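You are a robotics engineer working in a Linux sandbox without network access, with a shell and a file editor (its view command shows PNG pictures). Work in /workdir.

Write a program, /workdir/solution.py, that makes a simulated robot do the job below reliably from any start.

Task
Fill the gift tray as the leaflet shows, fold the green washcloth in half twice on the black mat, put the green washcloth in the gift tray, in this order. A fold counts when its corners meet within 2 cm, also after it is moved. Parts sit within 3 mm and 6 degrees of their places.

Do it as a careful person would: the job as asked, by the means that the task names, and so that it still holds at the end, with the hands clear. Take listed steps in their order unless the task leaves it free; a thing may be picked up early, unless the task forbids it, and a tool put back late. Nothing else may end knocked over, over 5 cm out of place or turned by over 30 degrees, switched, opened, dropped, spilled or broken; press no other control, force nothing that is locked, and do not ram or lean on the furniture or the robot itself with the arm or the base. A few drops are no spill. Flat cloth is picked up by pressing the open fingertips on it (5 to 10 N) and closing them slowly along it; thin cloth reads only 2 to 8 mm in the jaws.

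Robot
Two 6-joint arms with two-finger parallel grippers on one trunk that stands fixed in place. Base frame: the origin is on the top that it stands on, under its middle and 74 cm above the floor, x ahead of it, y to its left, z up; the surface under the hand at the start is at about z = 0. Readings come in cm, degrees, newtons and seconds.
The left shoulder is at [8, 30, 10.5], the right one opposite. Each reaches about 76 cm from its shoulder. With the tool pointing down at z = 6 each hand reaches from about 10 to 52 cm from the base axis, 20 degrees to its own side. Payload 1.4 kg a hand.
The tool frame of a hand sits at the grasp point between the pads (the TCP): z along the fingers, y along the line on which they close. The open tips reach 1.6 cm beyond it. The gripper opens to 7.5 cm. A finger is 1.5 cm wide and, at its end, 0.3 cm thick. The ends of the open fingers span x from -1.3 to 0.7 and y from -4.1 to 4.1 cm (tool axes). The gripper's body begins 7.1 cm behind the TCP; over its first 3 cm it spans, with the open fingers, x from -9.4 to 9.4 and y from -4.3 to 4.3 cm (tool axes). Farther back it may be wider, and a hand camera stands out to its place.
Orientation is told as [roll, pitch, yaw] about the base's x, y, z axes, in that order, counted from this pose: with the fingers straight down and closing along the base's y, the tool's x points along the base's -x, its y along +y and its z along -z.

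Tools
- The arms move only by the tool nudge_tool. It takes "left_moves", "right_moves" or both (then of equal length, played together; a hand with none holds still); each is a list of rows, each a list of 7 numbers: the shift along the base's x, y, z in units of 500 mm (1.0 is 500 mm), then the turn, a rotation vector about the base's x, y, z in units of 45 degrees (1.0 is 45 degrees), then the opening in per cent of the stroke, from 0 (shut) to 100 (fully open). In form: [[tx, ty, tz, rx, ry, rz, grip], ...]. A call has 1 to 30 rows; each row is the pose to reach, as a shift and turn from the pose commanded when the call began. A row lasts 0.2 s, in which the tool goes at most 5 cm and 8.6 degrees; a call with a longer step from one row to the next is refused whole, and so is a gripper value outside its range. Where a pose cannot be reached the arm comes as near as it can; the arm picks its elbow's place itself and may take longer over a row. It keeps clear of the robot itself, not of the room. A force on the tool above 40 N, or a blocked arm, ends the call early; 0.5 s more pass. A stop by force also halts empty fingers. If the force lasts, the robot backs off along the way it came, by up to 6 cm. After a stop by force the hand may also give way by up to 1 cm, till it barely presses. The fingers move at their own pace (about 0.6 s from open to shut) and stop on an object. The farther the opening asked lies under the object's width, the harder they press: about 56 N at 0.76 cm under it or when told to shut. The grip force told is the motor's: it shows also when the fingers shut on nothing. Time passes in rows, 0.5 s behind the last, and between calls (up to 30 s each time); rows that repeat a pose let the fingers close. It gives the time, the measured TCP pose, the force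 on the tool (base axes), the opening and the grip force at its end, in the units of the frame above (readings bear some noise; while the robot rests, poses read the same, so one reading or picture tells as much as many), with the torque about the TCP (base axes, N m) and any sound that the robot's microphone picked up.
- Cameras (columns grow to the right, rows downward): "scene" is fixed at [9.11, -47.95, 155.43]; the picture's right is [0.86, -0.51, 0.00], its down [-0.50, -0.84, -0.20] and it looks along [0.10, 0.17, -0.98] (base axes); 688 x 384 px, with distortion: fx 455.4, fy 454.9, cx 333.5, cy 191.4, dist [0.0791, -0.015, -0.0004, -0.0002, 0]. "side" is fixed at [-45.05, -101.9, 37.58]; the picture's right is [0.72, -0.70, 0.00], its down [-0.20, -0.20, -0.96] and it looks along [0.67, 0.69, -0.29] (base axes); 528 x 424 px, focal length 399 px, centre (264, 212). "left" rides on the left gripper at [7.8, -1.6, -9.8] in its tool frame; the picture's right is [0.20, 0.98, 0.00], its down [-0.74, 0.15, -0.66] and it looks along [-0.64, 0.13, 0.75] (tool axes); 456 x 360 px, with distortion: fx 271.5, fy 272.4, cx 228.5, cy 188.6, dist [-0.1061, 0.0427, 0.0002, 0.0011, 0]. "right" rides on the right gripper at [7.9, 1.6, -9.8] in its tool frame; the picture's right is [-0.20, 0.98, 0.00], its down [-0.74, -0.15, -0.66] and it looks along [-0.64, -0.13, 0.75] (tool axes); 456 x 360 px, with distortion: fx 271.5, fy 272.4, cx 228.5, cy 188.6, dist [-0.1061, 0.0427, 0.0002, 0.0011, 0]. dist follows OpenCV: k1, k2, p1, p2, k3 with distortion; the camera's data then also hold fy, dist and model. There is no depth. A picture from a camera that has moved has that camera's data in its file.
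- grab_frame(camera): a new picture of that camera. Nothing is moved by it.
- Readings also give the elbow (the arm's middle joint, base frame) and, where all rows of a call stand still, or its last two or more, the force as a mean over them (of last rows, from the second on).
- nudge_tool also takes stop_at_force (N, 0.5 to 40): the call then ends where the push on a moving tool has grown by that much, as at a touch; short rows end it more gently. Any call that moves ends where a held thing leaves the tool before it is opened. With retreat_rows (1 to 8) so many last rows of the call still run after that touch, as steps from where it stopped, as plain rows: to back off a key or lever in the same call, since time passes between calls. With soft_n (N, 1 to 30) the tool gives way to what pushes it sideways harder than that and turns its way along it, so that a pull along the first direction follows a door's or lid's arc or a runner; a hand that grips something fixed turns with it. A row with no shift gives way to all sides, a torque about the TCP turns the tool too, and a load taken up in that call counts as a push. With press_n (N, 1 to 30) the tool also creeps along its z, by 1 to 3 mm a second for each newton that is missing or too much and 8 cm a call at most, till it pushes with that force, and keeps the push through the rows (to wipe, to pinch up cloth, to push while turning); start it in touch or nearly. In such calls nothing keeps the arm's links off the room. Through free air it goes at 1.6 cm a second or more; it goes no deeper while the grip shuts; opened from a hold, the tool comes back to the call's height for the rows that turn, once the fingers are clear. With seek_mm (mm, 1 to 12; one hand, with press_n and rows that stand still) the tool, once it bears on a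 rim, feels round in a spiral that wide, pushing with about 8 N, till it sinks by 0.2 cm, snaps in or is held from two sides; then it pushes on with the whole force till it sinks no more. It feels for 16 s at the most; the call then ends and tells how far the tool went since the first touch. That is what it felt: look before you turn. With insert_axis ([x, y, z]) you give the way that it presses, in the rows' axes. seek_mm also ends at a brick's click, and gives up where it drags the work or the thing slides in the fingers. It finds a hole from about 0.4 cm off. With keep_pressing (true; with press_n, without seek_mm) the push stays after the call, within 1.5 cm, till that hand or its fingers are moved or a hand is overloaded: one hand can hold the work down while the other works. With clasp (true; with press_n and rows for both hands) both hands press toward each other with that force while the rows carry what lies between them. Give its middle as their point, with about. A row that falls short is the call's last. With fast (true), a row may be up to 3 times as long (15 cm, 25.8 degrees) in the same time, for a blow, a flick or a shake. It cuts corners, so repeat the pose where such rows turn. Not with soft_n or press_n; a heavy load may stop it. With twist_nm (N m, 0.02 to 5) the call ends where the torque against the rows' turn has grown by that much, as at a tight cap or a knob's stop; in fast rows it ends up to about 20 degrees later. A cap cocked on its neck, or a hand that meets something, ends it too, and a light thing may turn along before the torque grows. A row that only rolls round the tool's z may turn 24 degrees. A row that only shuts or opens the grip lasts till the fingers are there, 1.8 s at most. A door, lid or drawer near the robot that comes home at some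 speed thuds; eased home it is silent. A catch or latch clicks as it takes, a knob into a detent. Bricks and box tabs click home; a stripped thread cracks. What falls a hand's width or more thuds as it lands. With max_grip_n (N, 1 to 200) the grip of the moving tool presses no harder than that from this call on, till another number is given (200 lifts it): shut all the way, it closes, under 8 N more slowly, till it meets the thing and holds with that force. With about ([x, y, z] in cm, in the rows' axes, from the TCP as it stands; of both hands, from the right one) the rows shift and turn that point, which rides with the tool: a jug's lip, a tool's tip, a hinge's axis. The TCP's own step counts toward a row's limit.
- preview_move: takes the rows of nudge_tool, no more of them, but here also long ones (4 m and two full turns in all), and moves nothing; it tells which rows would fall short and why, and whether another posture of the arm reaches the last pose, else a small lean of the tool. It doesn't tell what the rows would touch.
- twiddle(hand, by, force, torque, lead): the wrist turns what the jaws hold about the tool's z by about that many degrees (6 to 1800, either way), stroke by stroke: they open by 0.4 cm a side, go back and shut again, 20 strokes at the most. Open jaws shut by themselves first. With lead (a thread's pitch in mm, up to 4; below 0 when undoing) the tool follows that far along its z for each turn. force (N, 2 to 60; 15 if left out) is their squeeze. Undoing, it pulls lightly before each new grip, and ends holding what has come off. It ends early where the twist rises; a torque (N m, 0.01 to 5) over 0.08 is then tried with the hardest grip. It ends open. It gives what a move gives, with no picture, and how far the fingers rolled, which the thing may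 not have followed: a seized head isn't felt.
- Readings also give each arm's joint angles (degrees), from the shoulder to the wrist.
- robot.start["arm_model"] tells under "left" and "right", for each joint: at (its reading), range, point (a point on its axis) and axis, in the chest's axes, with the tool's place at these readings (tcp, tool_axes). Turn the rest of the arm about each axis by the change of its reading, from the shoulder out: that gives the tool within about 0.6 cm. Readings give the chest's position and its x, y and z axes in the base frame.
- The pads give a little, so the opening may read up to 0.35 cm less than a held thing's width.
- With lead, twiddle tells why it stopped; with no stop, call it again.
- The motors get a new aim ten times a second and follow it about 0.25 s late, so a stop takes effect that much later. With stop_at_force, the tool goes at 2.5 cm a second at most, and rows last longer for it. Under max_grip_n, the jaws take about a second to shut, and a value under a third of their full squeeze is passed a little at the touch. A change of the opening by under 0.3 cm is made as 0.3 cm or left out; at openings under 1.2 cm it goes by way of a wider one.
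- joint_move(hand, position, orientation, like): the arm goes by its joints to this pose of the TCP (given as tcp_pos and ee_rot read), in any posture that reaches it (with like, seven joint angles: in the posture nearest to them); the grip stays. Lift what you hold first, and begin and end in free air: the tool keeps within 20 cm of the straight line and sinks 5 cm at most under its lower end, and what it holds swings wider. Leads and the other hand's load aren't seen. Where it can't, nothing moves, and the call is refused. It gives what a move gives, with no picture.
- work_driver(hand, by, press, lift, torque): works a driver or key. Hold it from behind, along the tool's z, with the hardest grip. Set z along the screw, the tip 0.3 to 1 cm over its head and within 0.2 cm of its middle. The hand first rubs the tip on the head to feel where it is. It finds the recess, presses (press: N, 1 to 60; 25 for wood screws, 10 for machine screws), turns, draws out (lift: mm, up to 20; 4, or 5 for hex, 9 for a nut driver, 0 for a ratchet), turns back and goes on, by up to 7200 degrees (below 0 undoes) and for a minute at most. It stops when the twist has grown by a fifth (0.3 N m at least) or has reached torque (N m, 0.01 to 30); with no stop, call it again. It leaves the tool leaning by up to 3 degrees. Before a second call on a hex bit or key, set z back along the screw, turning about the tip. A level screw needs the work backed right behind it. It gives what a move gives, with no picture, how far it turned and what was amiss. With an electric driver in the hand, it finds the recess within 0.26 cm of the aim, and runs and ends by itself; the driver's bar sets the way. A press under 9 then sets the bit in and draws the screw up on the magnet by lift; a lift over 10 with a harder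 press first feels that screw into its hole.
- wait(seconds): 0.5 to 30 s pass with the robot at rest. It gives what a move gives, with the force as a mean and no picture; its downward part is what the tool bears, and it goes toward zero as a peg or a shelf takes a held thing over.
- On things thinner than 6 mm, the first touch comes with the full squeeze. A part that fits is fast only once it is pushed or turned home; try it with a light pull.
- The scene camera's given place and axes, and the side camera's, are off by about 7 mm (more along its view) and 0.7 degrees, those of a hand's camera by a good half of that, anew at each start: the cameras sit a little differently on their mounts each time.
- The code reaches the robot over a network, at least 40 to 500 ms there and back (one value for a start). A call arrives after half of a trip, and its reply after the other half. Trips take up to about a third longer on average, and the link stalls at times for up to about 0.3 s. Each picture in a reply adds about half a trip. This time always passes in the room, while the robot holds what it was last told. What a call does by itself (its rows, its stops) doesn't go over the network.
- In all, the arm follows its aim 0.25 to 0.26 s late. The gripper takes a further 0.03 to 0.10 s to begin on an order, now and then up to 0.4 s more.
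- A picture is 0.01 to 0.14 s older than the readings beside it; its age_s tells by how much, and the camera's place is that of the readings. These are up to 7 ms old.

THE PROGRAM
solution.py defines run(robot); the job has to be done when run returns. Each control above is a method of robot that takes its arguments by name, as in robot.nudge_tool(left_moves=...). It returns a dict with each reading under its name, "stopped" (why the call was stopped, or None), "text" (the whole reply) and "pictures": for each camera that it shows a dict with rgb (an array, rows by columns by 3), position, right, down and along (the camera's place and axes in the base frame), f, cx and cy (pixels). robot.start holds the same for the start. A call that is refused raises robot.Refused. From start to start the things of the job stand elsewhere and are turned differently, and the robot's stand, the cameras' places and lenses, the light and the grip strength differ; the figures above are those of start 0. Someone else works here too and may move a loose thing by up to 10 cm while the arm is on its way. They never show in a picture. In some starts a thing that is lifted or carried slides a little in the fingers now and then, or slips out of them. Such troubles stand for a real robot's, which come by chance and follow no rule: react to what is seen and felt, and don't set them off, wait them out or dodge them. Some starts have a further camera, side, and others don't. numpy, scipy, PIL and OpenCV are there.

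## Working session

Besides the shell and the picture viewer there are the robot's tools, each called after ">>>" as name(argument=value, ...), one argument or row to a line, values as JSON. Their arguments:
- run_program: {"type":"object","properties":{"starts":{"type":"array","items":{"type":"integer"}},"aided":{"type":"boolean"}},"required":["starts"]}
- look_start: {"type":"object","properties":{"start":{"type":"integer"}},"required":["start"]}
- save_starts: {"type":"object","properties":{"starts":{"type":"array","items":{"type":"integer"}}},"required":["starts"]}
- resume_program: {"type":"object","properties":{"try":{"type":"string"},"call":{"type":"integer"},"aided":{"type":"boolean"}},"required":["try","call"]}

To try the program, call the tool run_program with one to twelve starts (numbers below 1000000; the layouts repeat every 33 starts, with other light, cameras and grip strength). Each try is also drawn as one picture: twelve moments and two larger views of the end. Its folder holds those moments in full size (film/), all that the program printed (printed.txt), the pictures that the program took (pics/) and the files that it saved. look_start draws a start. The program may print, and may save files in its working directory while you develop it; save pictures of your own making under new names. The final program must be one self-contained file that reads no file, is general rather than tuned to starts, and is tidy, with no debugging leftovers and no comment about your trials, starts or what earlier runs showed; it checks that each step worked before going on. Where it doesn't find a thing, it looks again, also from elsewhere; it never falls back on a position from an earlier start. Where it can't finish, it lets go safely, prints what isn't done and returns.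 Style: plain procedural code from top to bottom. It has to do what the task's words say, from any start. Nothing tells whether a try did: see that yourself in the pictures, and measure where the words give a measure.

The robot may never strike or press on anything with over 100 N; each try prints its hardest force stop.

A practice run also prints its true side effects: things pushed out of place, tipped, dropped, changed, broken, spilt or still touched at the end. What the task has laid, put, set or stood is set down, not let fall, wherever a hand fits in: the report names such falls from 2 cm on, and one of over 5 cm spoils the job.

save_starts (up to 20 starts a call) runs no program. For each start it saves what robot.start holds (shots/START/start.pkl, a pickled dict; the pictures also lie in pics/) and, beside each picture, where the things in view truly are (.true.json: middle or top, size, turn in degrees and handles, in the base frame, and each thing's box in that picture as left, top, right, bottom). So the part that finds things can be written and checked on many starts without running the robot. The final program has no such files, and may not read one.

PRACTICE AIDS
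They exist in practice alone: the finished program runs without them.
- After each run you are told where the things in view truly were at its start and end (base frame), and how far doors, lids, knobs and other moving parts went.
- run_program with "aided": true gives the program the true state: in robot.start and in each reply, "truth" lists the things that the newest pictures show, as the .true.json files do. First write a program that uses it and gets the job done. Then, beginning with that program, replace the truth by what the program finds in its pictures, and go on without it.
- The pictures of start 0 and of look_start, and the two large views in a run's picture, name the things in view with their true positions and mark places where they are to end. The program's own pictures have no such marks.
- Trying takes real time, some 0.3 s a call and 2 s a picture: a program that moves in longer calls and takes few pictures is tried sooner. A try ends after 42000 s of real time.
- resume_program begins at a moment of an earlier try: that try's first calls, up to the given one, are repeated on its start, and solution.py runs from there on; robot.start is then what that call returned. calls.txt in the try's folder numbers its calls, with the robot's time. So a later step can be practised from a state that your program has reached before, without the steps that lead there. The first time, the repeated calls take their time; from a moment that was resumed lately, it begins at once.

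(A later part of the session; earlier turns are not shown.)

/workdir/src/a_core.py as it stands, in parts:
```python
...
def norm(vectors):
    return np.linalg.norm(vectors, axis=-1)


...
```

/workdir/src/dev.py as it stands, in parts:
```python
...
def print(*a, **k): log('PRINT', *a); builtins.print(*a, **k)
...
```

```bash
cd /workdir && for s in 118 151 90; do echo == $s; awk '/^SEEN 1/{on=1} /^SEEN 2/{if(on){print; exit}} on' runs/022_start$s/out.txt | grep -v ' pic ' | cut -c1-260; done; echo; echo standard;  awk '/^SEEN 1/{on=1} /^SEEN 2/{if(on){print; exit}} on' runs/019_start75/out.txt | grep -v ' pic ' | cut -c1-260
```

```text
== 118
SEEN 1 [15.   45.65 15.62 17.46 43.96 17.69 43.35 45.82] [28.2  28.34 28.14 28.35] TRUE [[14.9, 45.6, 0.6], [15.6, 17.5, 0.6], [44.0, 17.7, 0.6], [43.3, 45.8, 0.6]] f1 28.4 28.4 all 40.3
#191 t=382.5 10r 11s  | l [30.12, 29.7, 13.66] [0.0, -10.3, 1.3] F[1.3, 0.4, 1.0] g7.5  
#192 t=387.6 22r 13s  | r [43.42, 16.96, 12.77] [-2.3, -41.5, 53.5] F[3.3, 3.3, 3.6] g7.5  
#194 t=392.0 16r 14s  | l [42.4, 44.38, 4.85] [2.8, -18.8, 90.8] F[-2.5, -0.7, -0.1] g4.31 | r [42.27, 18.43, 3.42] [1.6, -36.5, 69.9] F[-0.7, 0.1, 0.0] g5.32  
hover left lean 18 18 True off -0.15 open 4.30 reg 1.00 45
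hover right lean 39 18 True off -0.10 open 5.42 reg 0.81 75
#197 t=394.3 1r 8s  | l [42.73, 44.48, 3.22] [3.2, -18.8, 91.5] F[-4.7, -1.8, 0.4] g4.31 | r [42.66, 18.47, 2.65] [2.7, -36.9, 69.2] F[-11.4, -13.8, -2.1] g5.32  
#198 t=395.1 1r 6s  | l [42.6, 44.39, 2.74] [3.2, -19.0, 91.5] F[4.6, 1.7, 1.7] g4.31  
#199 t=396.8 5r 14s {'press_n': 7, 'insert_axis': [0, 0, -1], 'max_grip_n': 200} | l [42.55, 44.5, 2.17] [3.0, -19.1, 91.8] F[4.6, 1.2, 5.9] g4.31 | r [42.81, 18.6, 2.08] [2.7, -37.8, 69.3] F[0.3, 0.1, 3.5] g5.32  
touch [-0.02  0.06  0.33] [ 0.23 -0.01  0.67]
#200 t=404.4 11r 100s {'press_n': 7, 'insert_axis': [0, 0, -1]} | l [41.0, 44.45, 2.17] [3.2, -20.1, 90.8] F[1.7, -0.3, 10.4] g0.36 | r [41.62, 19.86, 1.95] [4.4, -41.1, 68.1] F[1.5, -2.7, 9.5] g0.76  
pinched (array([0.58, 0.08, 0.48]), 0.36) (array([1.57, 0.41, 0.78]), 0.76)
held   TRUE [[15.1, 45.2, 0.6], [17.9, 17.2, 0.6], [41.6, 19.8, 0.8], [40.9, 45.3, 0.6]] f1 25.8 23.8 all 36.7
#203 t=408.1 12r 56s  | l [23.92, 43.67, 7.1] [0.7, -18.3, 92.3] F[2.5, 0.0, 1.8] g0.36 | r [25.48, 18.94, 5.16] [-2.9, -20.5, 98.1] F[-7.7, -15.4, -3.5] g0.42  
target left True [-0.  -0.5  0. ]
target right False False
#206 t=410.6 5r 31s  | l [16.92, 43.66, 3.06] [-1.6, -19.5, 93.4] F[6.9, 0.4, 3.2] g0.36 | r [19.8, 19.43, 3.8] [-1.7, -16.0, 111.5] F[-2.6, -14.6, -2.5] g0.42  
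#207 t=411.6 1r 22s  | l [16.9, 43.59, 3.02] [-1.6, -19.9, 94.1] F[0.5, 0.9, 2.8] g0.36 | r [19.72, 19.43, 3.76] [-1.9, -16.0, 112.1] F[-3.3, -15.3, -1.0] g0.42  
#208 t=412.5 1r 20s  | l [16.9, 43.53, 2.98] [-1.4, -20.2, 94.0] F[0.6, 1.9, 2.8] g0.36 | r [19.5, 19.52, 3.7] [-1.4, -16.3, 112.2] F[-0.6, -9.1, 1.0] g0.42  
#209 t=413.3 1r 25s  | l [16.88, 43.51, 2.95] [-0.9, -20.4, 93.6] F[-0.5, 1.3, 2.0] g0.36 | r [19.47, 19.53, 3.61] [-1.5, -16.4, 112.0] F[3.8, 3.9, 5.2] g0.42  
landed (array([0.24, 0.19, 0.01]), 0.36) (array([0.22, 0.12, 0.25]), 0.42)
down   TRUE [[15.0, 45.2, 0.6], [17.9, 17.2, 0.7], [19.3, 19.5, 1.8], [17.1, 44.2, 1.2]] f1 2.3 2.7 all 28.1
#212 t=415.9 7r 35s  | l [15.88, 42.85, 9.27] [2.0, -18.7, 93.1] F[1.0, -0.6, -2.6] g2.97 | r [18.18, 19.25, 9.09] [-0.4, -18.3, 113.4] F[3.8, 12.0, 3.0] g2.97  
#213 t=422.6 30r 27s  | r [29.32, -30.58, 13.69] [-2.1, -7.8, 1.9] F[0.6, 0.3, 0.8] g2.97  
#214 t=423.5 1r 3s  | r [29.29, -30.62, 13.71] [-2.1, -7.7, 1.9] F[-2.0, 1.4, -1.1] g2.97  
#215 t=425.5 7r 9s  | l [14.77, 45.9, 12.5] [1.0, -1.4, 62.7] F[-0.1, -2.2, -1.3] g7.5  
#217 t=431.6 25r 24s  | l [15.34, 17.15, 12.11] [0.1, -0.8, -50.2] F[2.4, -0.1, 1.0] g7.5  
#219 t=434.1 7r 10s  | l [28.95, 17.49, 11.83] [0.5, -0.7, -25.8] F[-2.5, 0.9, -1.3] g7.5  
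#221 t=437.4 11r 11s  | l [28.28, 45.42, 12.0] [1.1, -0.9, 36.7] F[-2.2, -2.2, -1.4] g7.5  
SEEN 2 [15.03 45.06 15.11 17.67 29.84 17.29 28.49 45.35] [27.39 14.73 28.1  13.46] TRUE [[15.0, 45.2, 0.6], [17.9, 17.3, 0.6], [15.0, 17.7, 1.0], [14.9, 44.2, 2.0]] f1 1.0 2.9 all 28.1
== 151
SEEN 1 [14.91 45.66 15.63 17.41 44.03 17.65 43.39 45.85] [28.25 28.4  28.2  28.49] TRUE [[14.9, 45.6, 0.6], [15.6, 17.5, 0.6], [44.0, 17.7, 0.6], [43.3, 45.8, 0.6]] f1 28.4 28.4 all 40.3
#185 t=368.1 8r 9s  | l [29.81, 29.57, 13.86] [0.0, -9.8, 1.5] F[-0.1, 0.6, 0.3] g7.5  
#186 t=373.0 21r 14s  | r [43.34, 16.6, 12.07] [-2.3, -39.6, 53.1] F[9.8, 12.2, 4.5] g7.46  
#188 t=377.1 16r 11s  | l [42.69, 44.38, 4.7] [3.1, -19.2, 91.1] F[3.7, 0.5, 0.9] g4.3 | r [42.14, 18.57, 3.53] [2.6, -35.6, 69.2] F[0.0, 1.2, 1.3] g5.46  
hover left lean 18 18 True off -0.05 open 4.30 reg 1.00 45
hover right lean 39 18 True off -0.15 open 5.32 reg 1.00 92
#191 t=379.3 1r 12s  | l [42.62, 44.64, 2.93] [3.3, -19.2, 92.0] F[-0.6, -0.6, 0.5] g4.3 | r [42.62, 18.97, 3.13] [2.5, -38.1, 69.4] F[-12.0, -12.6, -1.8] g5.15  
#192 t=380.1 1r 5s  | r [42.47, 18.69, 2.75] [2.9, -37.2, 69.2] F[1.9, 2.5, 1.1] g5.15  
#193 t=381.6 5r 12s {'press_n': 7, 'insert_axis': [0, 0, -1], 'max_grip_n': 200} | l [42.64, 44.67, 2.18] [3.2, -19.2, 92.1] F[3.4, 0.7, 6.2] g4.3 | r [42.48, 18.68, 2.1] [2.7, -37.6, 69.3] F[5.0, 5.7, 4.7] g5.15  
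touch [0.06 0.25 0.43] [0.12 0.07 0.91]
#194 t=389.2 11r 79s {'press_n': 7, 'insert_axis': [0, 0, -1]} | l [41.03, 44.65, 2.17] [3.5, -19.9, 91.2] F[2.4, -0.9, 9.7] g0.37 | r [41.2, 19.83, 1.92] [5.2, -40.5, 67.8] F[1.8, -0.8, 9.8] g0.61  
pinched (array([0.6 , 0.28, 0.57]), 0.37) (array([1.29, 0.38, 0.96]), 0.61)
held   TRUE [[15.2, 45.4, 0.6], [16.9, 17.3, 0.6], [41.0, 19.7, 0.7], [40.9, 45.4, 0.6]] f1 25.7 24.2 all 37.0
#197 t=392.5 12r 38s  | l [24.06, 43.85, 6.77] [0.8, -18.7, 92.7] F[4.4, 0.7, 1.4] g0.35 | r [25.81, 19.19, 5.39] [-4.0, -21.4, 98.8] F[6.2, 12.4, 3.0] g0.58  
target left True [ 0.24 -0.25  0.  ]
target right True [ 1.2 -0.1  0. ]
#200 t=394.9 5r 33s  | l [17.14, 43.58, 3.0] [-1.5, -19.6, 92.9] F[3.0, -0.8, 2.0] g0.35 | r [21.27, 19.65, 3.79] [-2.4, -16.1, 112.4] F[-4.0, -14.2, -1.2] g0.59  
#201 t=395.6 1r 15s  | l [17.12, 43.61, 2.93] [-1.4, -19.7, 93.0] F[0.3, -1.2, 3.0] g0.35 | r [21.12, 19.65, 3.63] [-2.3, -16.0, 112.6] F[6.0, 11.4, 4.5] g0.61  
#202 t=396.4 1r 16s  | l [17.13, 43.58, 2.88] [-1.1, -19.8, 92.9] F[-0.8, -1.4, 2.3] g0.35 | r [21.05, 19.64, 3.64] [-2.0, -16.1, 112.4] F[3.5, 8.1, 5.4] g0.61  
#203 t=397.3 1r 22s  | l [17.01, 43.58, 2.98] [-1.0, -19.8, 93.1] F[2.6, -1.1, 1.6] g0.35 | r [20.97, 19.67, 3.51] [-1.6, -15.9, 112.4] F[3.6, 3.3, 4.8] g0.61  
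landed (array([0.15, 0.08, 0.1 ]), 0.35) (array([0.28, 0.11, 0.16]), 0.61)
down   TRUE [[15.2, 45.4, 0.6], [16.9, 17.3, 0.6], [20.9, 19.6, 1.7], [17.3, 44.2, 1.1]] f1 2.4 4.6 all 28.2
#206 t=399.8 7r 32s  | l [16.19, 43.14, 9.41] [1.8, -19.2, 92.8] F[-0.5, 0.5, -1.1] g2.98 | r [19.25, 18.82, 8.44] [-0.9, -18.8, 113.1] F[5.4, 15.2, 4.1] g2.98  
#207 t=406.3 29r 20s  | r [29.33, -30.19, 14.04] [-2.1, -8.1, 2.0] F[-0.6, 0.3, -1.4] g2.98  
#208 t=408.3 7r 6s  | l [14.62, 46.17, 12.4] [1.9, -1.8, 61.8] F[2.0, -2.8, 1.6] g7.49  
#210 t=413.1 19r 15s  | l [15.52, 17.13, 12.03] [-0.1, -0.2, -49.4] F[0.8, 0.1, -0.3] g7.49  
#212 t=415.5 7r 6s  | l [28.85, 17.78, 11.95] [0.5, -0.5, -25.4] F[-2.0, 0.1, -1.7] g7.49  
#214 t=418.7 11r 10s  | l [28.53, 45.31, 12.24] [1.2, -1.2, 36.0] F[-1.3, -1.3, -0.4] g7.49  
SEEN 2 [15.14 45.37 16.96 17.41 28.85 16.83 28.83 45.43] [28.01 11.91 28.6  13.68] TRUE [[15.2, 45.4, 0.6], [16.9, 17.3, 0.6], [16.9, 17.8, 1.2], [14.9, 43.8, 1.9]] f1 1.6 0.5 all 28.2
== 90
SEEN 1 [14.94 44.54 16.15 16.3  44.56 17.   43.43 45.13] [28.27 28.42 28.15 28.49] TRUE [[15.0, 44.4, 0.6], [16.2, 16.3, 0.6], [44.5, 17.1, 0.6], [43.4, 45.2, 0.6]] f1 28.4 28.3 all 40.2
#184 t=393.0 10r 14s  | l [29.94, 30.09, 13.49] [-0.8, -9.3, 0.5] F[7.1, 0.7, 2.8] g7.5  
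#185 t=398.2 21r 16s  | r [43.09, 15.77, 12.52] [3.3, -39.0, 47.9] F[-11.2, -13.5, -6.2] g7.5  
#187 t=403.2 16r 13s  | l [42.49, 43.33, 4.5] [4.5, -17.7, 90.4] F[-2.7, -1.5, -0.1] g4.3 | r [42.1, 18.19, 4.82] [6.6, -37.2, 66.9] F[-2.3, -1.5, -0.1] g4.83  
hover left lean 18 18 True off -0.03 open 4.30 reg 1.00 48
hover right lean 36 18 True off -0.09 open 4.92 reg 1.00 81
#190 t=405.9 1r 9s  | l [42.5, 43.77, 2.94] [3.7, -17.9, 91.4] F[0.9, 0.3, 2.8] g4.3 | r [42.71, 17.77, 3.29] [7.4, -36.0, 66.7] F[-7.3, -8.7, -0.2] g4.83  
#191 t=407.0 1r 7s  | l [42.4, 43.64, 2.67] [4.0, -17.8, 91.2] F[1.4, -0.4, 0.9] g4.3 | r [42.72, 17.78, 3.05] [7.5, -35.5, 66.7] F[-2.6, -2.4, 0.0] g4.83  
#192 t=408.9 5r 17s {'press_n': 7, 'insert_axis': [0, 0, -1], 'max_grip_n': 200} | l [42.47, 43.67, 2.13] [3.9, -17.9, 91.2] F[2.7, 0.4, 6.6] g4.3 | r [42.77, 17.81, 2.57] [7.4, -36.0, 66.7] F[3.5, 3.7, 5.2] g4.83  
touch [0.02 0.17 0.5 ] [ 0.22 -0.08  0.55]
#193 t=416.6 10r 106s {'press_n': 7, 'insert_axis': [0, 0, -1]} | l [41.0, 43.71, 2.12] [4.3, -18.9, 90.4] F[0.4, -0.9, 10.6] g0.4 | r [41.41, 18.86, 2.44] [9.4, -38.7, 65.6] F[2.5, 0.5, 10.3] g0.6  
pinched (array([0.69, 0.31, 0.64]), 0.4) (array([1.16, 0.26, 0.59]), 0.6)
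held   TRUE [[15.5, 44.5, 0.6], [16.8, 16.3, 0.6], [41.6, 18.7, 0.9], [40.9, 44.7, 0.6]] f1 25.4 24.9 all 37.2
#196 t=420.9 11r 62s  | l [24.07, 42.5, 6.38] [1.6, -16.9, 91.8] F[5.6, 0.1, 2.6] g0.38 | r [25.65, 17.74, 5.74] [1.1, -20.9, 96.0] F[-6.5, -14.0, -2.8] g0.33  
target left True [ 0.54 -0.05  0.  ]
target right True [ 0.7 -0.   0. ]
#199 t=424.4 5r 40s  | l [17.67, 42.31, 2.95] [-1.5, -18.6, 91.3] F[6.0, -0.7, 4.1] g0.38 | r [20.49, 18.31, 3.93] [0.8, -18.8, 109.1] F[3.8, 8.0, 3.6] g0.33  
#200 t=425.4 1r 19s  | l [17.57, 42.3, 2.89] [-1.3, -18.6, 91.6] F[3.0, -3.1, 2.7] g0.38 | r [19.67, 18.44, 3.76] [1.2, -18.7, 110.3] F[4.6, 8.9, 3.7] g0.33  
#201 t=426.5 1r 17s  | l [17.53, 42.28, 2.78] [-0.9, -18.4, 91.5] F[5.0, 0.0, 2.3] g0.38 | r [19.67, 18.43, 3.64] [1.3, -18.7, 110.2] F[0.8, 0.4, 2.9] g0.33  
#202 t=427.6 1r 16s  | l [17.54, 42.29, 2.76] [-0.7, -18.2, 91.4] F[1.3, -0.6, 2.7] g0.38  
landed (array([0.27, 0.06, 0.03]), 0.38) (array([0.1 , 0.18, 0.09]), 0.33)
down   TRUE [[15.5, 44.5, 0.6], [16.7, 16.3, 0.6], [20.2, 18.3, 1.7], [17.7, 43.3, 1.1]] f1 2.5 4.0 all 28.2
#205 t=431.0 7r 34s  | l [16.32, 41.89, 9.15] [2.7, -16.9, 90.6] F[1.4, -2.5, -3.7] g2.98 | r [18.51, 17.98, 9.51] [3.0, -19.6, 111.1] F[-2.6, -10.3, -4.3] g3.02  
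#206 t=437.4 27r 23s  | r [29.49, -29.62, 13.96] [0.8, -8.5, -1.4] F[0.2, 0.8, 0.0] g3.02  
#207 t=439.8 7r 8s  | l [14.81, 44.7, 12.22] [0.3, -0.9, 58.5] F[-0.5, -3.1, -3.5] g7.5  
#209 t=445.3 19r 17s  | l [16.11, 16.16, 11.92] [-1.2, 0.4, -52.5] F[0.6, 2.2, -0.4] g7.5  
#211 t=448.4 7r 11s  | l [29.46, 16.92, 12.08] [-0.4, -0.2, -28.7] F[-2.3, 0.1, -1.4] g7.5  
#213 t=452.3 11r 13s  | l [28.43, 44.45, 11.77] [0.1, 0.2, 33.0] F[0.0, -0.4, -0.4] g7.5  
SEEN 2 [15.44 44.4  16.72 16.4  30.56 16.18 29.13 44.56] [28.03 13.85 28.42 13.69] TRUE [[15.5, 44.5, 0.6], [16.7, 16.3, 0.6], [17.6, 16.9, 2.3], [15.2, 43.1, 2.0]] f1 1.4 1.1 all 28.2

standard
SEEN 1 [ 14.93  15.59  15.67 -12.48  43.99 -12.32  43.33  15.84] [28.08 28.31 28.17 28.4 ] TRUE [[14.9, 15.6, 0.6], [15.6, -12.5, 0.6], [44.0, -12.3, 0.6], [43.3, 15.8, 0.6]] f1 28.4 28.4 all 40.3
#177 t=292.8 16r 11s  | l [42.47, 15.05, 4.78] [-3.5, -18.8, -88.2] F[-0.3, 2.3, 1.0] g4.29 | r [42.79, -11.78, 4.98] [6.8, -17.9, 86.7] F[0.2, 0.7, 0.4] g4.0  
hover left lean 18 18 True off -0.24 open 4.30 reg 0.91 163
hover right lean 18 18 True off -0.05 open 4.05 reg 0.99 91
#180 t=294.4 1r 4s  | l [42.62, 14.82, 3.24] [-3.8, -18.6, -88.3] F[-0.8, 0.9, 1.1] g4.29 | r [42.86, -11.76, 2.9] [6.9, -18.2, 86.6] F[0.4, 0.4, 1.4] g4.0  
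#181 t=295.2 1r 2s  | l [42.62, 14.94, 3.07] [-3.7, -18.2, -88.5] F[5.1, -1.8, 2.5] g4.29  
#182 t=296.9 5r 10s {'press_n': 7, 'insert_axis': [0, 0, -1], 'max_grip_n': 200} | l [42.55, 14.82, 2.18] [-3.5, -18.3, -88.7] F[3.7, -0.3, 6.3] g4.29 | r [42.92, -11.78, 2.1] [6.6, -18.3, 86.7] F[-0.7, 1.4, 7.1] g4.0  
touch [-0.04 -0.09  0.12] [ 0.18 -0.16  0.24]
#183 t=299.5 8r 23s {'press_n': 7, 'insert_axis': [0, 0, -1]} | l [41.31, 14.7, 2.16] [-3.4, -18.6, -88.5] F[0.6, 1.1, 9.0] g0.35 | r [41.5, -11.61, 2.14] [7.2, -19.4, 86.0] F[1.6, -0.7, 9.4] g0.37  
pinched (array([ 0.87, -0.18,  0.25]), 0.35) (array([0.76, 0.08, 0.44]), 0.37)
#184 t=302.3 11r 31s  | l [23.63, 14.16, 7.04] [-2.0, -18.0, -89.8] F[3.3, -1.3, 1.4] g0.33 | r [24.69, -12.02, 6.61] [3.6, -16.7, 87.3] F[3.4, 2.4, 3.1] g0.35  
target left True [0.6 0.  0. ]
target right True [ 0.35 -0.16  0.  ]
#187 t=304.8 5r 23s  | l [17.33, 13.66, 3.05] [0.9, -18.3, -90.1] F[2.9, -0.1, 1.7] g0.33 | r [17.83, -11.97, 2.96] [1.8, -17.7, 88.0] F[4.3, -0.4, -1.2] g0.35  
#188 t=305.7 1r 10s  | l [17.36, 13.71, 2.92] [0.9, -18.7, -90.3] F[-0.4, 1.7, 2.6] g0.35  
landed (array([0.24, 0.03, 0.04]), 0.35) (array([0.11, 0.04, 0.17]), 0.35)
#189 t=307.7 7r 21s  | l [16.98, 13.84, 9.43] [-0.2, -18.4, -90.7] F[0.8, 1.8, -3.0] g2.97 | r [17.77, -12.17, 9.54] [2.1, -17.3, 88.3] F[0.0, -1.3, -2.1] g3.04  
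#190 t=311.6 16r 12s  | r [29.6, -29.5, 14.25] [0.9, -8.7, -1.7] F[-1.3, 1.0, -1.1] g3.04  
#191 t=313.6 7r 6s  | l [14.86, 15.34, 12.43] [-0.5, -0.9, -58.2] F[-1.2, 1.5, -2.1] g7.48  
#193 t=316.1 7r 7s  | l [28.27, 16.08, 12.29] [-0.1, -0.5, -32.1] F[-2.5, 1.2, -1.7] g7.48  
#195 t=318.6 7r 7s  | l [29.81, 29.94, 14.13] [0.0, -9.8, -0.3] F[-0.5, 0.6, 0.2] g7.48  
#196 t=321.5 11r 8s  | r [15.66, -13.09, 12.18] [0.8, 1.3, 57.6] F[-1.1, -2.1, -1.0] g7.48  
#198 t=323.7 6r 6s  | r [28.76, -13.09, 12.23] [1.2, 1.1, 34.5] F[-2.5, -0.1, -1.6] g7.48  
SEEN 2 [ 15.57  15.65  16.09 -12.46  29.96 -12.76  29.29  15.  ] [28.11 13.87 27.76 13.73] TRUE [[15.6, 15.7, 0.6], [16.0, -12.5, 0.6], [16.0, -12.7, 1.8], [15.4, 14.9, 1.9]] f1 0.8 0.2 all 28.4
```

```bash
cd /workdir && cat > sm4.py <<'E'
# sm4.py RUNS: one line per transfer
import sys,re,glob,numpy as np
f=lambda a:' '.join('%4.1f'%x for x in np.ravel(a))
nums=lambda l:[float(x) for x in re.findall(r'-?\d+\.?\d*',l)]
for r in sys.argv[1:]:
  for d in sorted(glob.glob('runs/%s_*'%r),key=lambda d:int(d.split('start')[1].split('_')[0])):
    seen=[];p=None;o=None;t=None;var='';n=0
    for l in open(d+'/out.txt'):
        if l.startswith('VARIANT'): var=l[8:].strip()
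        if l.startswith('SEEN 4') and 'TRUE' in l: seen.append(np.array(eval(l.split('TRUE')[1].split('f1')[0])))
        if seen and l.startswith('pinched'): p=nums(l); n+=1
        if seen and l.startswith('touch'): t=nums(l)
        if seen and l.startswith('hover'): o=l.split('open')[1].split()[0]; h=l.split()[1][0]; sure=l.split()[5][0]
    if len(seen)<2: continue
    a,b=[(c[[2,3,0]]-c[1])[:,:2] for c in (seen[0],seen[-1])]
    sp=lambda c:np.linalg.norm(c[:,None,:2]-c[:,:2],axis=2).max()
    print(r,'%4s'%d.split('start')[1],h,sure,o,'t',f(t),'p',f(p[:3]),'g%.2f'%p[3],'| before',f(a),'| change',f(b-a),'| %.1f %.1f'%(sp(seen[0]),sp(seen[-1])),var, '' if n==1 else 'n=%d'%n)
E
python3 sm4.py 015 018 019 022
```

```text
015   21 r T 6.40 t -0.1  0.0  0.3 p  0.7 -0.1  1.1 g1.10 | before -0.2 -0.5 -0.5 -0.8  0.2  0.0 | change -0.1 -0.4  0.0 -0.3 -0.7 -0.2 | 1.1 1.2  
015   22 r T 6.35 t -0.1  0.1  0.3 p  0.6 -0.0  1.1 g1.12 | before -0.2 -0.4 -0.3 -0.8  0.2 -0.1 | change -0.2 -0.2  0.1  0.0 -0.6 -0.3 | 0.9 0.8  
015   25 r F 6.00 t -0.0  0.1  0.3 p  0.6 -0.2  1.1 g1.12 | before -0.4 -0.5 -0.6 -1.1 -0.2 -0.2 | change -0.1 -0.2  0.0 -0.0 -0.7  0.0 | 1.3 1.3  
015   27 r T 6.00 t -0.2  0.2  0.2 p  0.1 -0.3  1.0 g0.92 | before -0.4 -0.1  0.1 -1.0  0.1  0.0 | change -0.4 -0.9 -0.2 -0.8 -0.8 -1.2 | 1.0 1.8  
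015   28 r T 6.30 t -0.1 -0.0  0.3 p  0.6 -0.2  1.1 g1.13 | before -0.1 -0.4 -0.1 -0.9  0.5 -0.2 | change -0.1 -0.4 -0.1  0.1 -0.8 -0.1 | 0.9 0.8  
015   30 r T 6.50 t -0.1  0.1  0.2 p  0.6 -0.0  1.1 g1.12 | before -0.3 -0.3 -0.5 -0.5  0.0  0.2 | change -0.4 -0.2 -0.3 -0.2 -0.9 -0.5 | 0.9 1.1  
015   31 r T 6.10 t -0.2  0.1  0.2 p  0.3  0.1  1.1 g1.08 | before -0.2 -0.2 -0.2 -0.9  0.1  0.2 | change -0.3  0.3  0.3  0.1 -0.7  0.4 | 1.1 1.6  
015   32 r T 6.25 t -0.1  0.0  0.3 p  0.2 -0.1  1.2 g1.15 | before -0.2 -0.2 -0.3 -0.9  0.1 -0.1 | change -0.3  0.1  0.3  0.0 -0.8  0.5 | 0.9 1.5  
015   46 l T 6.10 t -0.1  0.1  0.4 p  0.1 -0.6  1.5 g1.10 | before -0.4  0.3 -0.3 -0.5  0.5  0.9 | change -0.2 -0.7  0.1 -0.5 -0.7 -0.3 | 1.6 1.6  
018   23 r T 6.05 t -0.1  0.1  0.3 p  0.6  0.1  1.1 g1.10 | before  0.0 -0.4  0.1 -1.1  0.4 -0.1 | change -0.3 -0.1 -0.2  0.5 -0.8  0.2 | 1.1 0.8  
018   26 r T 6.00 t -0.2  0.1  0.3 p  0.5  0.2  1.2 g1.13 | before -0.1 -0.2  0.0 -1.2  0.3 -0.1 | change -0.2 -0.1  0.3 -0.0 -0.5  0.4 | 1.2 1.6  
018   45 r T 6.50 t -0.0  0.1  0.3 p  0.7 -0.0  1.2 g1.11 | before -0.2 -0.2  0.3 -1.0  0.5  0.2 | change -0.1 -0.1  0.4  0.1 -0.6  0.3 | 1.2 1.6  
018   55 r T 6.25 t -0.1  0.2  0.3 p  0.6  0.3  1.2 g1.12 | before  0.1 -0.5 -0.3 -0.9  0.3 -0.4 | change  0.1 -0.5  0.2 -0.3 -0.6 -0.3 | 0.9 1.2  
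018   56 r T 6.10 t -0.1  0.1  0.2 p  0.4 -0.0  1.2 g1.12 | before -0.2 -0.1 -0.1 -1.0  0.1  0.1 | change -0.2  0.2  0.2  0.3 -0.5  0.0 | 1.1 0.9  
018   57 l F 5.65 t -0.0 -0.0  0.4 p  0.3 -0.7  1.3 g1.15 | before  0.3  0.2 -0.3 -0.5  0.4  0.7 | change -0.4  0.1 -0.2 -0.3 -0.6 -0.2 | 1.4 1.3  
018   58 r T 6.20 t  0.1  0.1  0.3 p  0.7 -0.2  1.1 g1.12 | before -0.1 -0.4  0.0 -0.9  0.3 -0.1 | change -0.3 -0.3 -0.3  0.0 -0.8 -0.2 | 0.9 0.9  
018   60 r T 6.40 t -0.2  0.1  0.3 p  0.4 -0.1  1.1 g1.12 | before -0.3 -0.1 -0.4 -0.7  0.1  0.2 | change -0.2 -0.5  0.1  0.0 -0.6 -0.1 | 1.0 0.8  
018   61 r T 5.95 t -0.2  0.2  0.4 p  0.5  0.1  1.2 g1.10 | before -0.1 -0.2 -0.1 -1.1  0.3 -0.1 | change -0.4  0.1  0.1  0.1 -0.9  0.5 | 1.1 1.5  
018   65 r T 6.10 t  0.1  0.1  0.3 p  0.6  0.1  1.2 g1.11 | before -0.2 -0.2 -0.3 -1.1  0.0  0.1 | change -0.3  0.1  0.3  0.1 -0.6  0.3 | 1.2 1.5  
019   45 r F 5.95 t  0.0  0.0  0.3 p  0.7  0.1  1.2 g1.11 | before -0.3 -0.2  0.0 -1.2  0.4 -0.2 | change -0.2  0.1  0.2  0.5 -0.4  0.3 | 1.2 0.9  
019   59 r T 6.25 t  0.0 -0.0  0.3 p  0.6 -0.1  1.3 g1.16 | before -0.3 -0.1  0.0 -0.9  0.2  0.1 | change -0.2  0.1  0.2  0.0 -0.7  0.4 | 1.0 1.6  
019   62 r T 6.25 t -0.0  0.1  0.2 p  0.6 -0.1  1.1 g1.12 | before -0.3 -0.3 -0.5 -0.8  0.2  0.1 | change -0.3  0.1  0.0  0.1 -0.8  0.1 | 1.1 0.9  
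019   66 r T 6.25 t -0.1  0.1  0.2 p  0.5 -0.1  1.0 g1.12 | before -0.4 -0.2 -0.3 -0.8  0.2  0.0 | change -0.2 -0.1  0.0  0.1 -0.7  0.1 | 0.9 0.8  
019   67 r F 5.80 t -0.1  0.1  0.3 p  0.6  0.2  1.2 g1.08 | before -0.3 -0.2  0.0 -1.3  0.3 -0.2 | change -0.3  0.3  0.0  0.4 -0.7  0.8 | 1.3 1.6  
019   68 r T 6.15 t -0.1  0.1  0.3 p  0.5 -0.1  1.2 g1.14 | before -0.1 -0.3 -0.2 -0.9  0.2  0.0 | change -0.2 -0.4  0.0 -0.1 -0.6 -0.3 | 1.0 1.0  
019   70 r T 6.25 t -0.1  0.1  0.2 p  0.2  0.0  1.2 g1.13 | before -0.3  0.0 -0.4 -0.8  0.0  0.3 | change -0.3  0.1  0.1 -0.0 -0.8  0.2 | 1.2 1.4  
019   71 r T 5.95 t -0.2  0.1  0.3 p  0.3  0.1  1.1 g1.12 | before -0.4  0.0 -0.2 -1.1  0.1  0.1 | change -0.1  0.3  0.1  0.4 -0.8  0.5 | 1.2 1.4  
019   72 r T 6.20 t -0.2  0.1  0.3 p  0.3  0.0  1.2 g1.12 | before -0.5 -0.2 -0.2 -1.0  0.0  0.0 | change -0.1  0.2  0.1  0.3 -0.6  0.2 | 1.0 1.0  
019   73 r F 6.20 t -0.1 -0.0  0.4 p  0.7  0.1  1.3 g1.12 | before -0.3 -0.5  0.1 -1.1  0.7 -0.5 | change  0.3 -0.4  0.3 -0.1 -0.3  0.0 | 1.1 1.3  
019   74 r T 6.05 t -0.1  0.1  0.3 p  0.4  0.0  1.1 g1.12 | before -0.3 -0.2 -0.2 -1.0  0.0 -0.1 | change -0.3  0.3  0.0  0.4 -0.7  0.4 | 1.0 1.0  
019   75 r T 6.20 t -0.0  0.1  0.2 p  0.5 -0.1  1.1 g1.14 | before -0.3 -0.3 -0.1 -0.9  0.2  0.0 | change -0.2 -0.3 -0.1  0.1 -0.7 -0.1 | 0.9 0.8  
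022   79 l F 6.25 t  0.1  0.1  0.4 p  0.1 -0.8  1.3 g1.13 | before -0.7  0.4 -0.2 -0.6  0.1  0.4 | change  0.0 -0.2  0.0  0.1 -0.6 -0.2 | 1.1 0.9  
022   85 l T 6.15 t  0.1  0.1  0.4 p  0.6 -0.6  1.2 g1.10 | before -0.6  0.0 -1.1 -0.6  0.0  0.1 | change -0.5 -0.3 -0.3 -0.0 -1.0 -0.4 | 1.3 1.5  
022   90 l F 5.65 t -0.1  0.1  0.4 p  0.2 -0.7  1.4 g1.18 | before  0.4  0.5  0.1 -0.4  0.9  0.8 | change -0.3 -0.2  0.1 -0.4 -0.5 -0.8 | 1.4 1.1  
022  112 l F 6.15 t -0.1  0.1  0.4 p  0.2 -0.6  1.4 g1.10 | before  0.1 -0.3 -0.4 -0.6  0.5 -0.1 | change -0.2 -0.5 -0.3 -0.4 -1.1 -0.6 | 1.0 1.2  
022  118 l F 6.15 t -0.0 -0.0  0.4 p  0.3 -1.0  1.1 g1.06 | before -2.9  0.2 -2.8 -0.6 -2.4  0.2 | change -0.5 -0.7 -0.4 -0.8 -1.0 -0.9 | 2.9 3.5  
022  123 l F 5.65 t -0.0  0.1  0.4 p  0.1 -0.8  1.4 g1.20 | before  0.0  0.2  0.2 -0.7  0.4 -0.1 | change -0.1 -0.1  0.1 -0.2 -0.4 -0.5 | 0.9 1.1  
022  145 l T 6.50 t -0.1  0.0  0.3 p  0.2 -1.0  1.1 g1.12 | before -0.7  0.0 -1.0 -0.2 -0.5  0.4 | change -0.6 -0.7 -0.3 -0.8 -1.1 -0.9 | 1.0 1.7  
022  151 l F 6.35 t -0.1 -0.0  0.4 p  0.3 -0.5  1.4 g1.06 | before  0.3 -0.4 -0.3  0.4 -0.2  1.3 | change  0.0 -0.5 -0.3 -0.2 -0.6  0.1 | 1.8 2.5  
022  156 l F 5.65 t -0.1  0.1  0.4 p  0.3 -0.8  1.3 g1.13 | before -0.4 -0.2 -0.1 -1.0  0.4 -0.2 | change -0.5 -0.3 -0.3 -0.0 -0.9 -0.3 | 1.0 1.1  
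022  178 l F 5.95 t -0.1  0.1  0.4 p  0.1 -0.9  1.0 g1.07 | before -0.4 -0.6 -0.4 -0.8  0.0  0.1 | change -1.0 -0.8 -1.0 -1.0 -1.5 -1.6 | 1.0 2.3  
022  184 l F 5.70 t -0.0  0.1  0.4 p  0.1 -0.7  1.2 g1.23 | before -0.7  0.1 -0.5 -1.4 -0.2 -0.2 | change -0.4 -0.2 -0.4  0.0 -1.0 -0.6 | 1.5 1.7  
022  189 l F 5.65 t -0.1 -0.0  0.4 p  0.2 -0.6  1.4 g1.18 | before  0.2  0.4  0.0 -0.5  0.2  0.8 | change -0.2 -0.0  0.0 -0.3 -0.1 -0.4 | 1.3 1.2  
```

```bash
cd /workdir && for s in 151 90 112; do echo == $s; awk '/^SEEN 2/{on=1} /^SEEN 4/{if(on){print; exit}} on' runs/022_start$s/out.txt | grep -v '^#' | cut -c1-230; done; echo standard;  awk '/^SEEN 2/{on=1} /^SEEN 4/{if(on){print; exit}} on' runs/019_start75/out.txt | grep -v '^#' | cut -c1-230
```

```text
== 151
SEEN 2 [15.14 45.37 16.96 17.41 28.85 16.83 28.83 45.43] [28.01 11.91 28.6  13.68] TRUE [[15.2, 45.4, 0.6], [16.9, 17.3, 0.6], [16.9, 17.8, 1.2], [14.9, 43.8, 1.9]] f1 1.6 0.5 all 28.2
hover left lean 3 3 True off 0.25 open 5.00 reg 1.00 67
touch [0.04 0.21 0.22]
pinched (array([-0.08,  0.9 ,  0.56]), 0.77)
held  TRUE [[16.4, 44.2, 3.3], [16.9, 17.3, 0.6], [16.9, 17.7, 1.2], [15.5, 42.9, 3.8]] f1 1.6 0.4 all 26.9
target left False [ 1.77 -0.36  0.  ]
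landed (array([-0.07,  0.18,  0.03]), 0.42)
down  TRUE [[17.5, 19.0, 4.0], [16.9, 17.3, 0.6], [17.2, 17.0, 1.3], [17.0, 18.0, 3.1]] f1 1.1 0.4 all 2.0
SEEN 4 [16.28 31.04 16.91 17.16 28.76 16.94 29.64 31.13] [13.9  11.85 14.22 13.36] TRUE [[16.7, 18.6, 2.7], [16.9, 17.3, 0.6], [17.2, 16.9, 1.2], [16.6, 17.7, 1.6]] f1 0.9 0.5 all 1.8
== 90
SEEN 2 [15.44 44.4  16.72 16.4  30.56 16.18 29.13 44.56] [28.03 13.85 28.42 13.69] TRUE [[15.5, 44.5, 0.6], [16.7, 16.3, 0.6], [17.6, 16.9, 2.3], [15.2, 43.1, 2.0]] f1 1.4 1.1 all 28.2
hover left lean 3 3 True off 0.35 open 5.00 reg 1.00 69
touch [-0.01 -0.02  0.29]
pinched (array([-0.04,  0.76,  0.64]), 0.75)
held  TRUE [[17.3, 43.2, 1.8], [16.7, 16.3, 0.6], [17.6, 16.9, 2.3], [16.0, 42.7, 3.5]] f1 1.4 1.1 all 26.9
target left False [1.45 0.14 0.  ]
landed (array([-0.02,  0.26, -0.  ]), 0.68)
down  TRUE [[18.6, 18.7, 4.3], [16.7, 16.3, 0.6], [17.3, 16.8, 1.9], [17.5, 16.6, 4.1]] f1 2.4 0.8 all 3.1
SEEN 4 [16.58 30.19 16.79 16.12 30.02 16.32 29.85 29.86] [14.07 13.24 13.54 13.27] TRUE [[17.6, 17.1, 3.1], [16.7, 16.3, 0.6], [17.1, 16.8, 1.2], [16.8, 15.9, 1.6]] f1 1.4 0.6 all 1.4
== 112
SEEN 2 [15.29 45.26 16.57 17.57 30.15 17.09 28.57 45.34] [27.71 13.59 28.29 13.28] TRUE [[15.2, 45.3, 0.6], [16.6, 17.4, 0.6], [16.7, 17.7, 1.2], [14.6, 43.8, 1.9]] f1 1.6 0.3 all 27.9
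hover left lean 3 3 True off 0.15 open 5.00 reg 0.98 62
touch [0.04 0.12 0.2 ]
pinched (array([0.11, 0.51, 0.74]), 0.55)
held  TRUE [[17.7, 44.4, 2.8], [16.6, 17.4, 0.6], [16.8, 17.5, 1.3], [15.5, 43.5, 3.2]] f1 2.4 0.2 all 27.0
opened  TRUE [[16.4, 45.4, 0.6], [16.6, 17.4, 0.6], [16.8, 17.5, 1.3], [15.2, 44.1, 1.8]] f1 1.8 0.2 all 28.0
SEEN 2 [15.04 44.31 16.58 17.47 30.25 17.17 27.89 45.24] [26.88 13.67 28.17 12.88] TRUE [[16.2, 45.4, 0.6], [16.6, 17.4, 0.6], [16.8, 17.5, 1.3], [15.0, 44.1, 1.8]] f1 1.8 0.2 all 28.0
hover left lean 3 3 True off 0.10 open 5.20 reg 0.98 59
touch [0.01 0.04 0.22]
pinched (array([0.04, 0.8 , 0.56]), 0.88)
held  TRUE [[17.9, 44.4, 2.6], [16.6, 17.4, 0.6], [16.8, 17.5, 1.3], [15.9, 43.1, 3.9]] f1 2.4 0.2 all 27.0
target left False False
landed (array([-0.05,  0.19, -0.06]), 0.64)
down  TRUE [[19.2, 23.7, 2.8], [16.6, 17.4, 0.6], [16.8, 17.1, 1.3], [16.7, 17.3, 3.7]] f1 6.9 0.4 all 7.0
SEEN 4 [15.85 29.92 16.38 16.86 29.87 17.28 29.31 30.08] [13.07 13.5  12.81 13.46] TRUE [[17.1, 17.3, 3.7], [16.6, 17.4, 0.6], [16.7, 17.1, 1.2], [16.2, 16.8, 1.6]] f1 1.0 0.3 all 1.0
standard
SEEN 2 [ 15.57  15.65  16.09 -12.46  29.96 -12.76  29.29  15.  ] [28.11 13.87 27.76 13.73] TRUE [[15.6, 15.7, 0.6], [16.0, -12.5, 0.6], [16.0, -12.7, 1.8], [15.4, 14.9, 1.9]] f1 0.8 0.2 all 28.4
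hover left lean 3 3 True off 0.45 open 5.00 reg 1.00 70
touch [ 0.03 -0.05  0.14]
pinched (array([0.02, 0.57, 0.42]), 0.81)
target left False [ 1.8 -0.3  0. ]
landed (array([ 0.01,  0.12, -0.01]), 0.79)
SEEN 4 [ 15.29  -0.32  16.22 -13.12  29.7  -12.8   29.01   0.11] [12.84 13.48 12.93 13.73] TRUE [[16.3, -12.5, 3.2], [16.1, -12.5, 0.6], [15.8, -12.8, 1.2], [16.0, -13.4, 1.7]] f1 0.9 0.4 all 0.9
```

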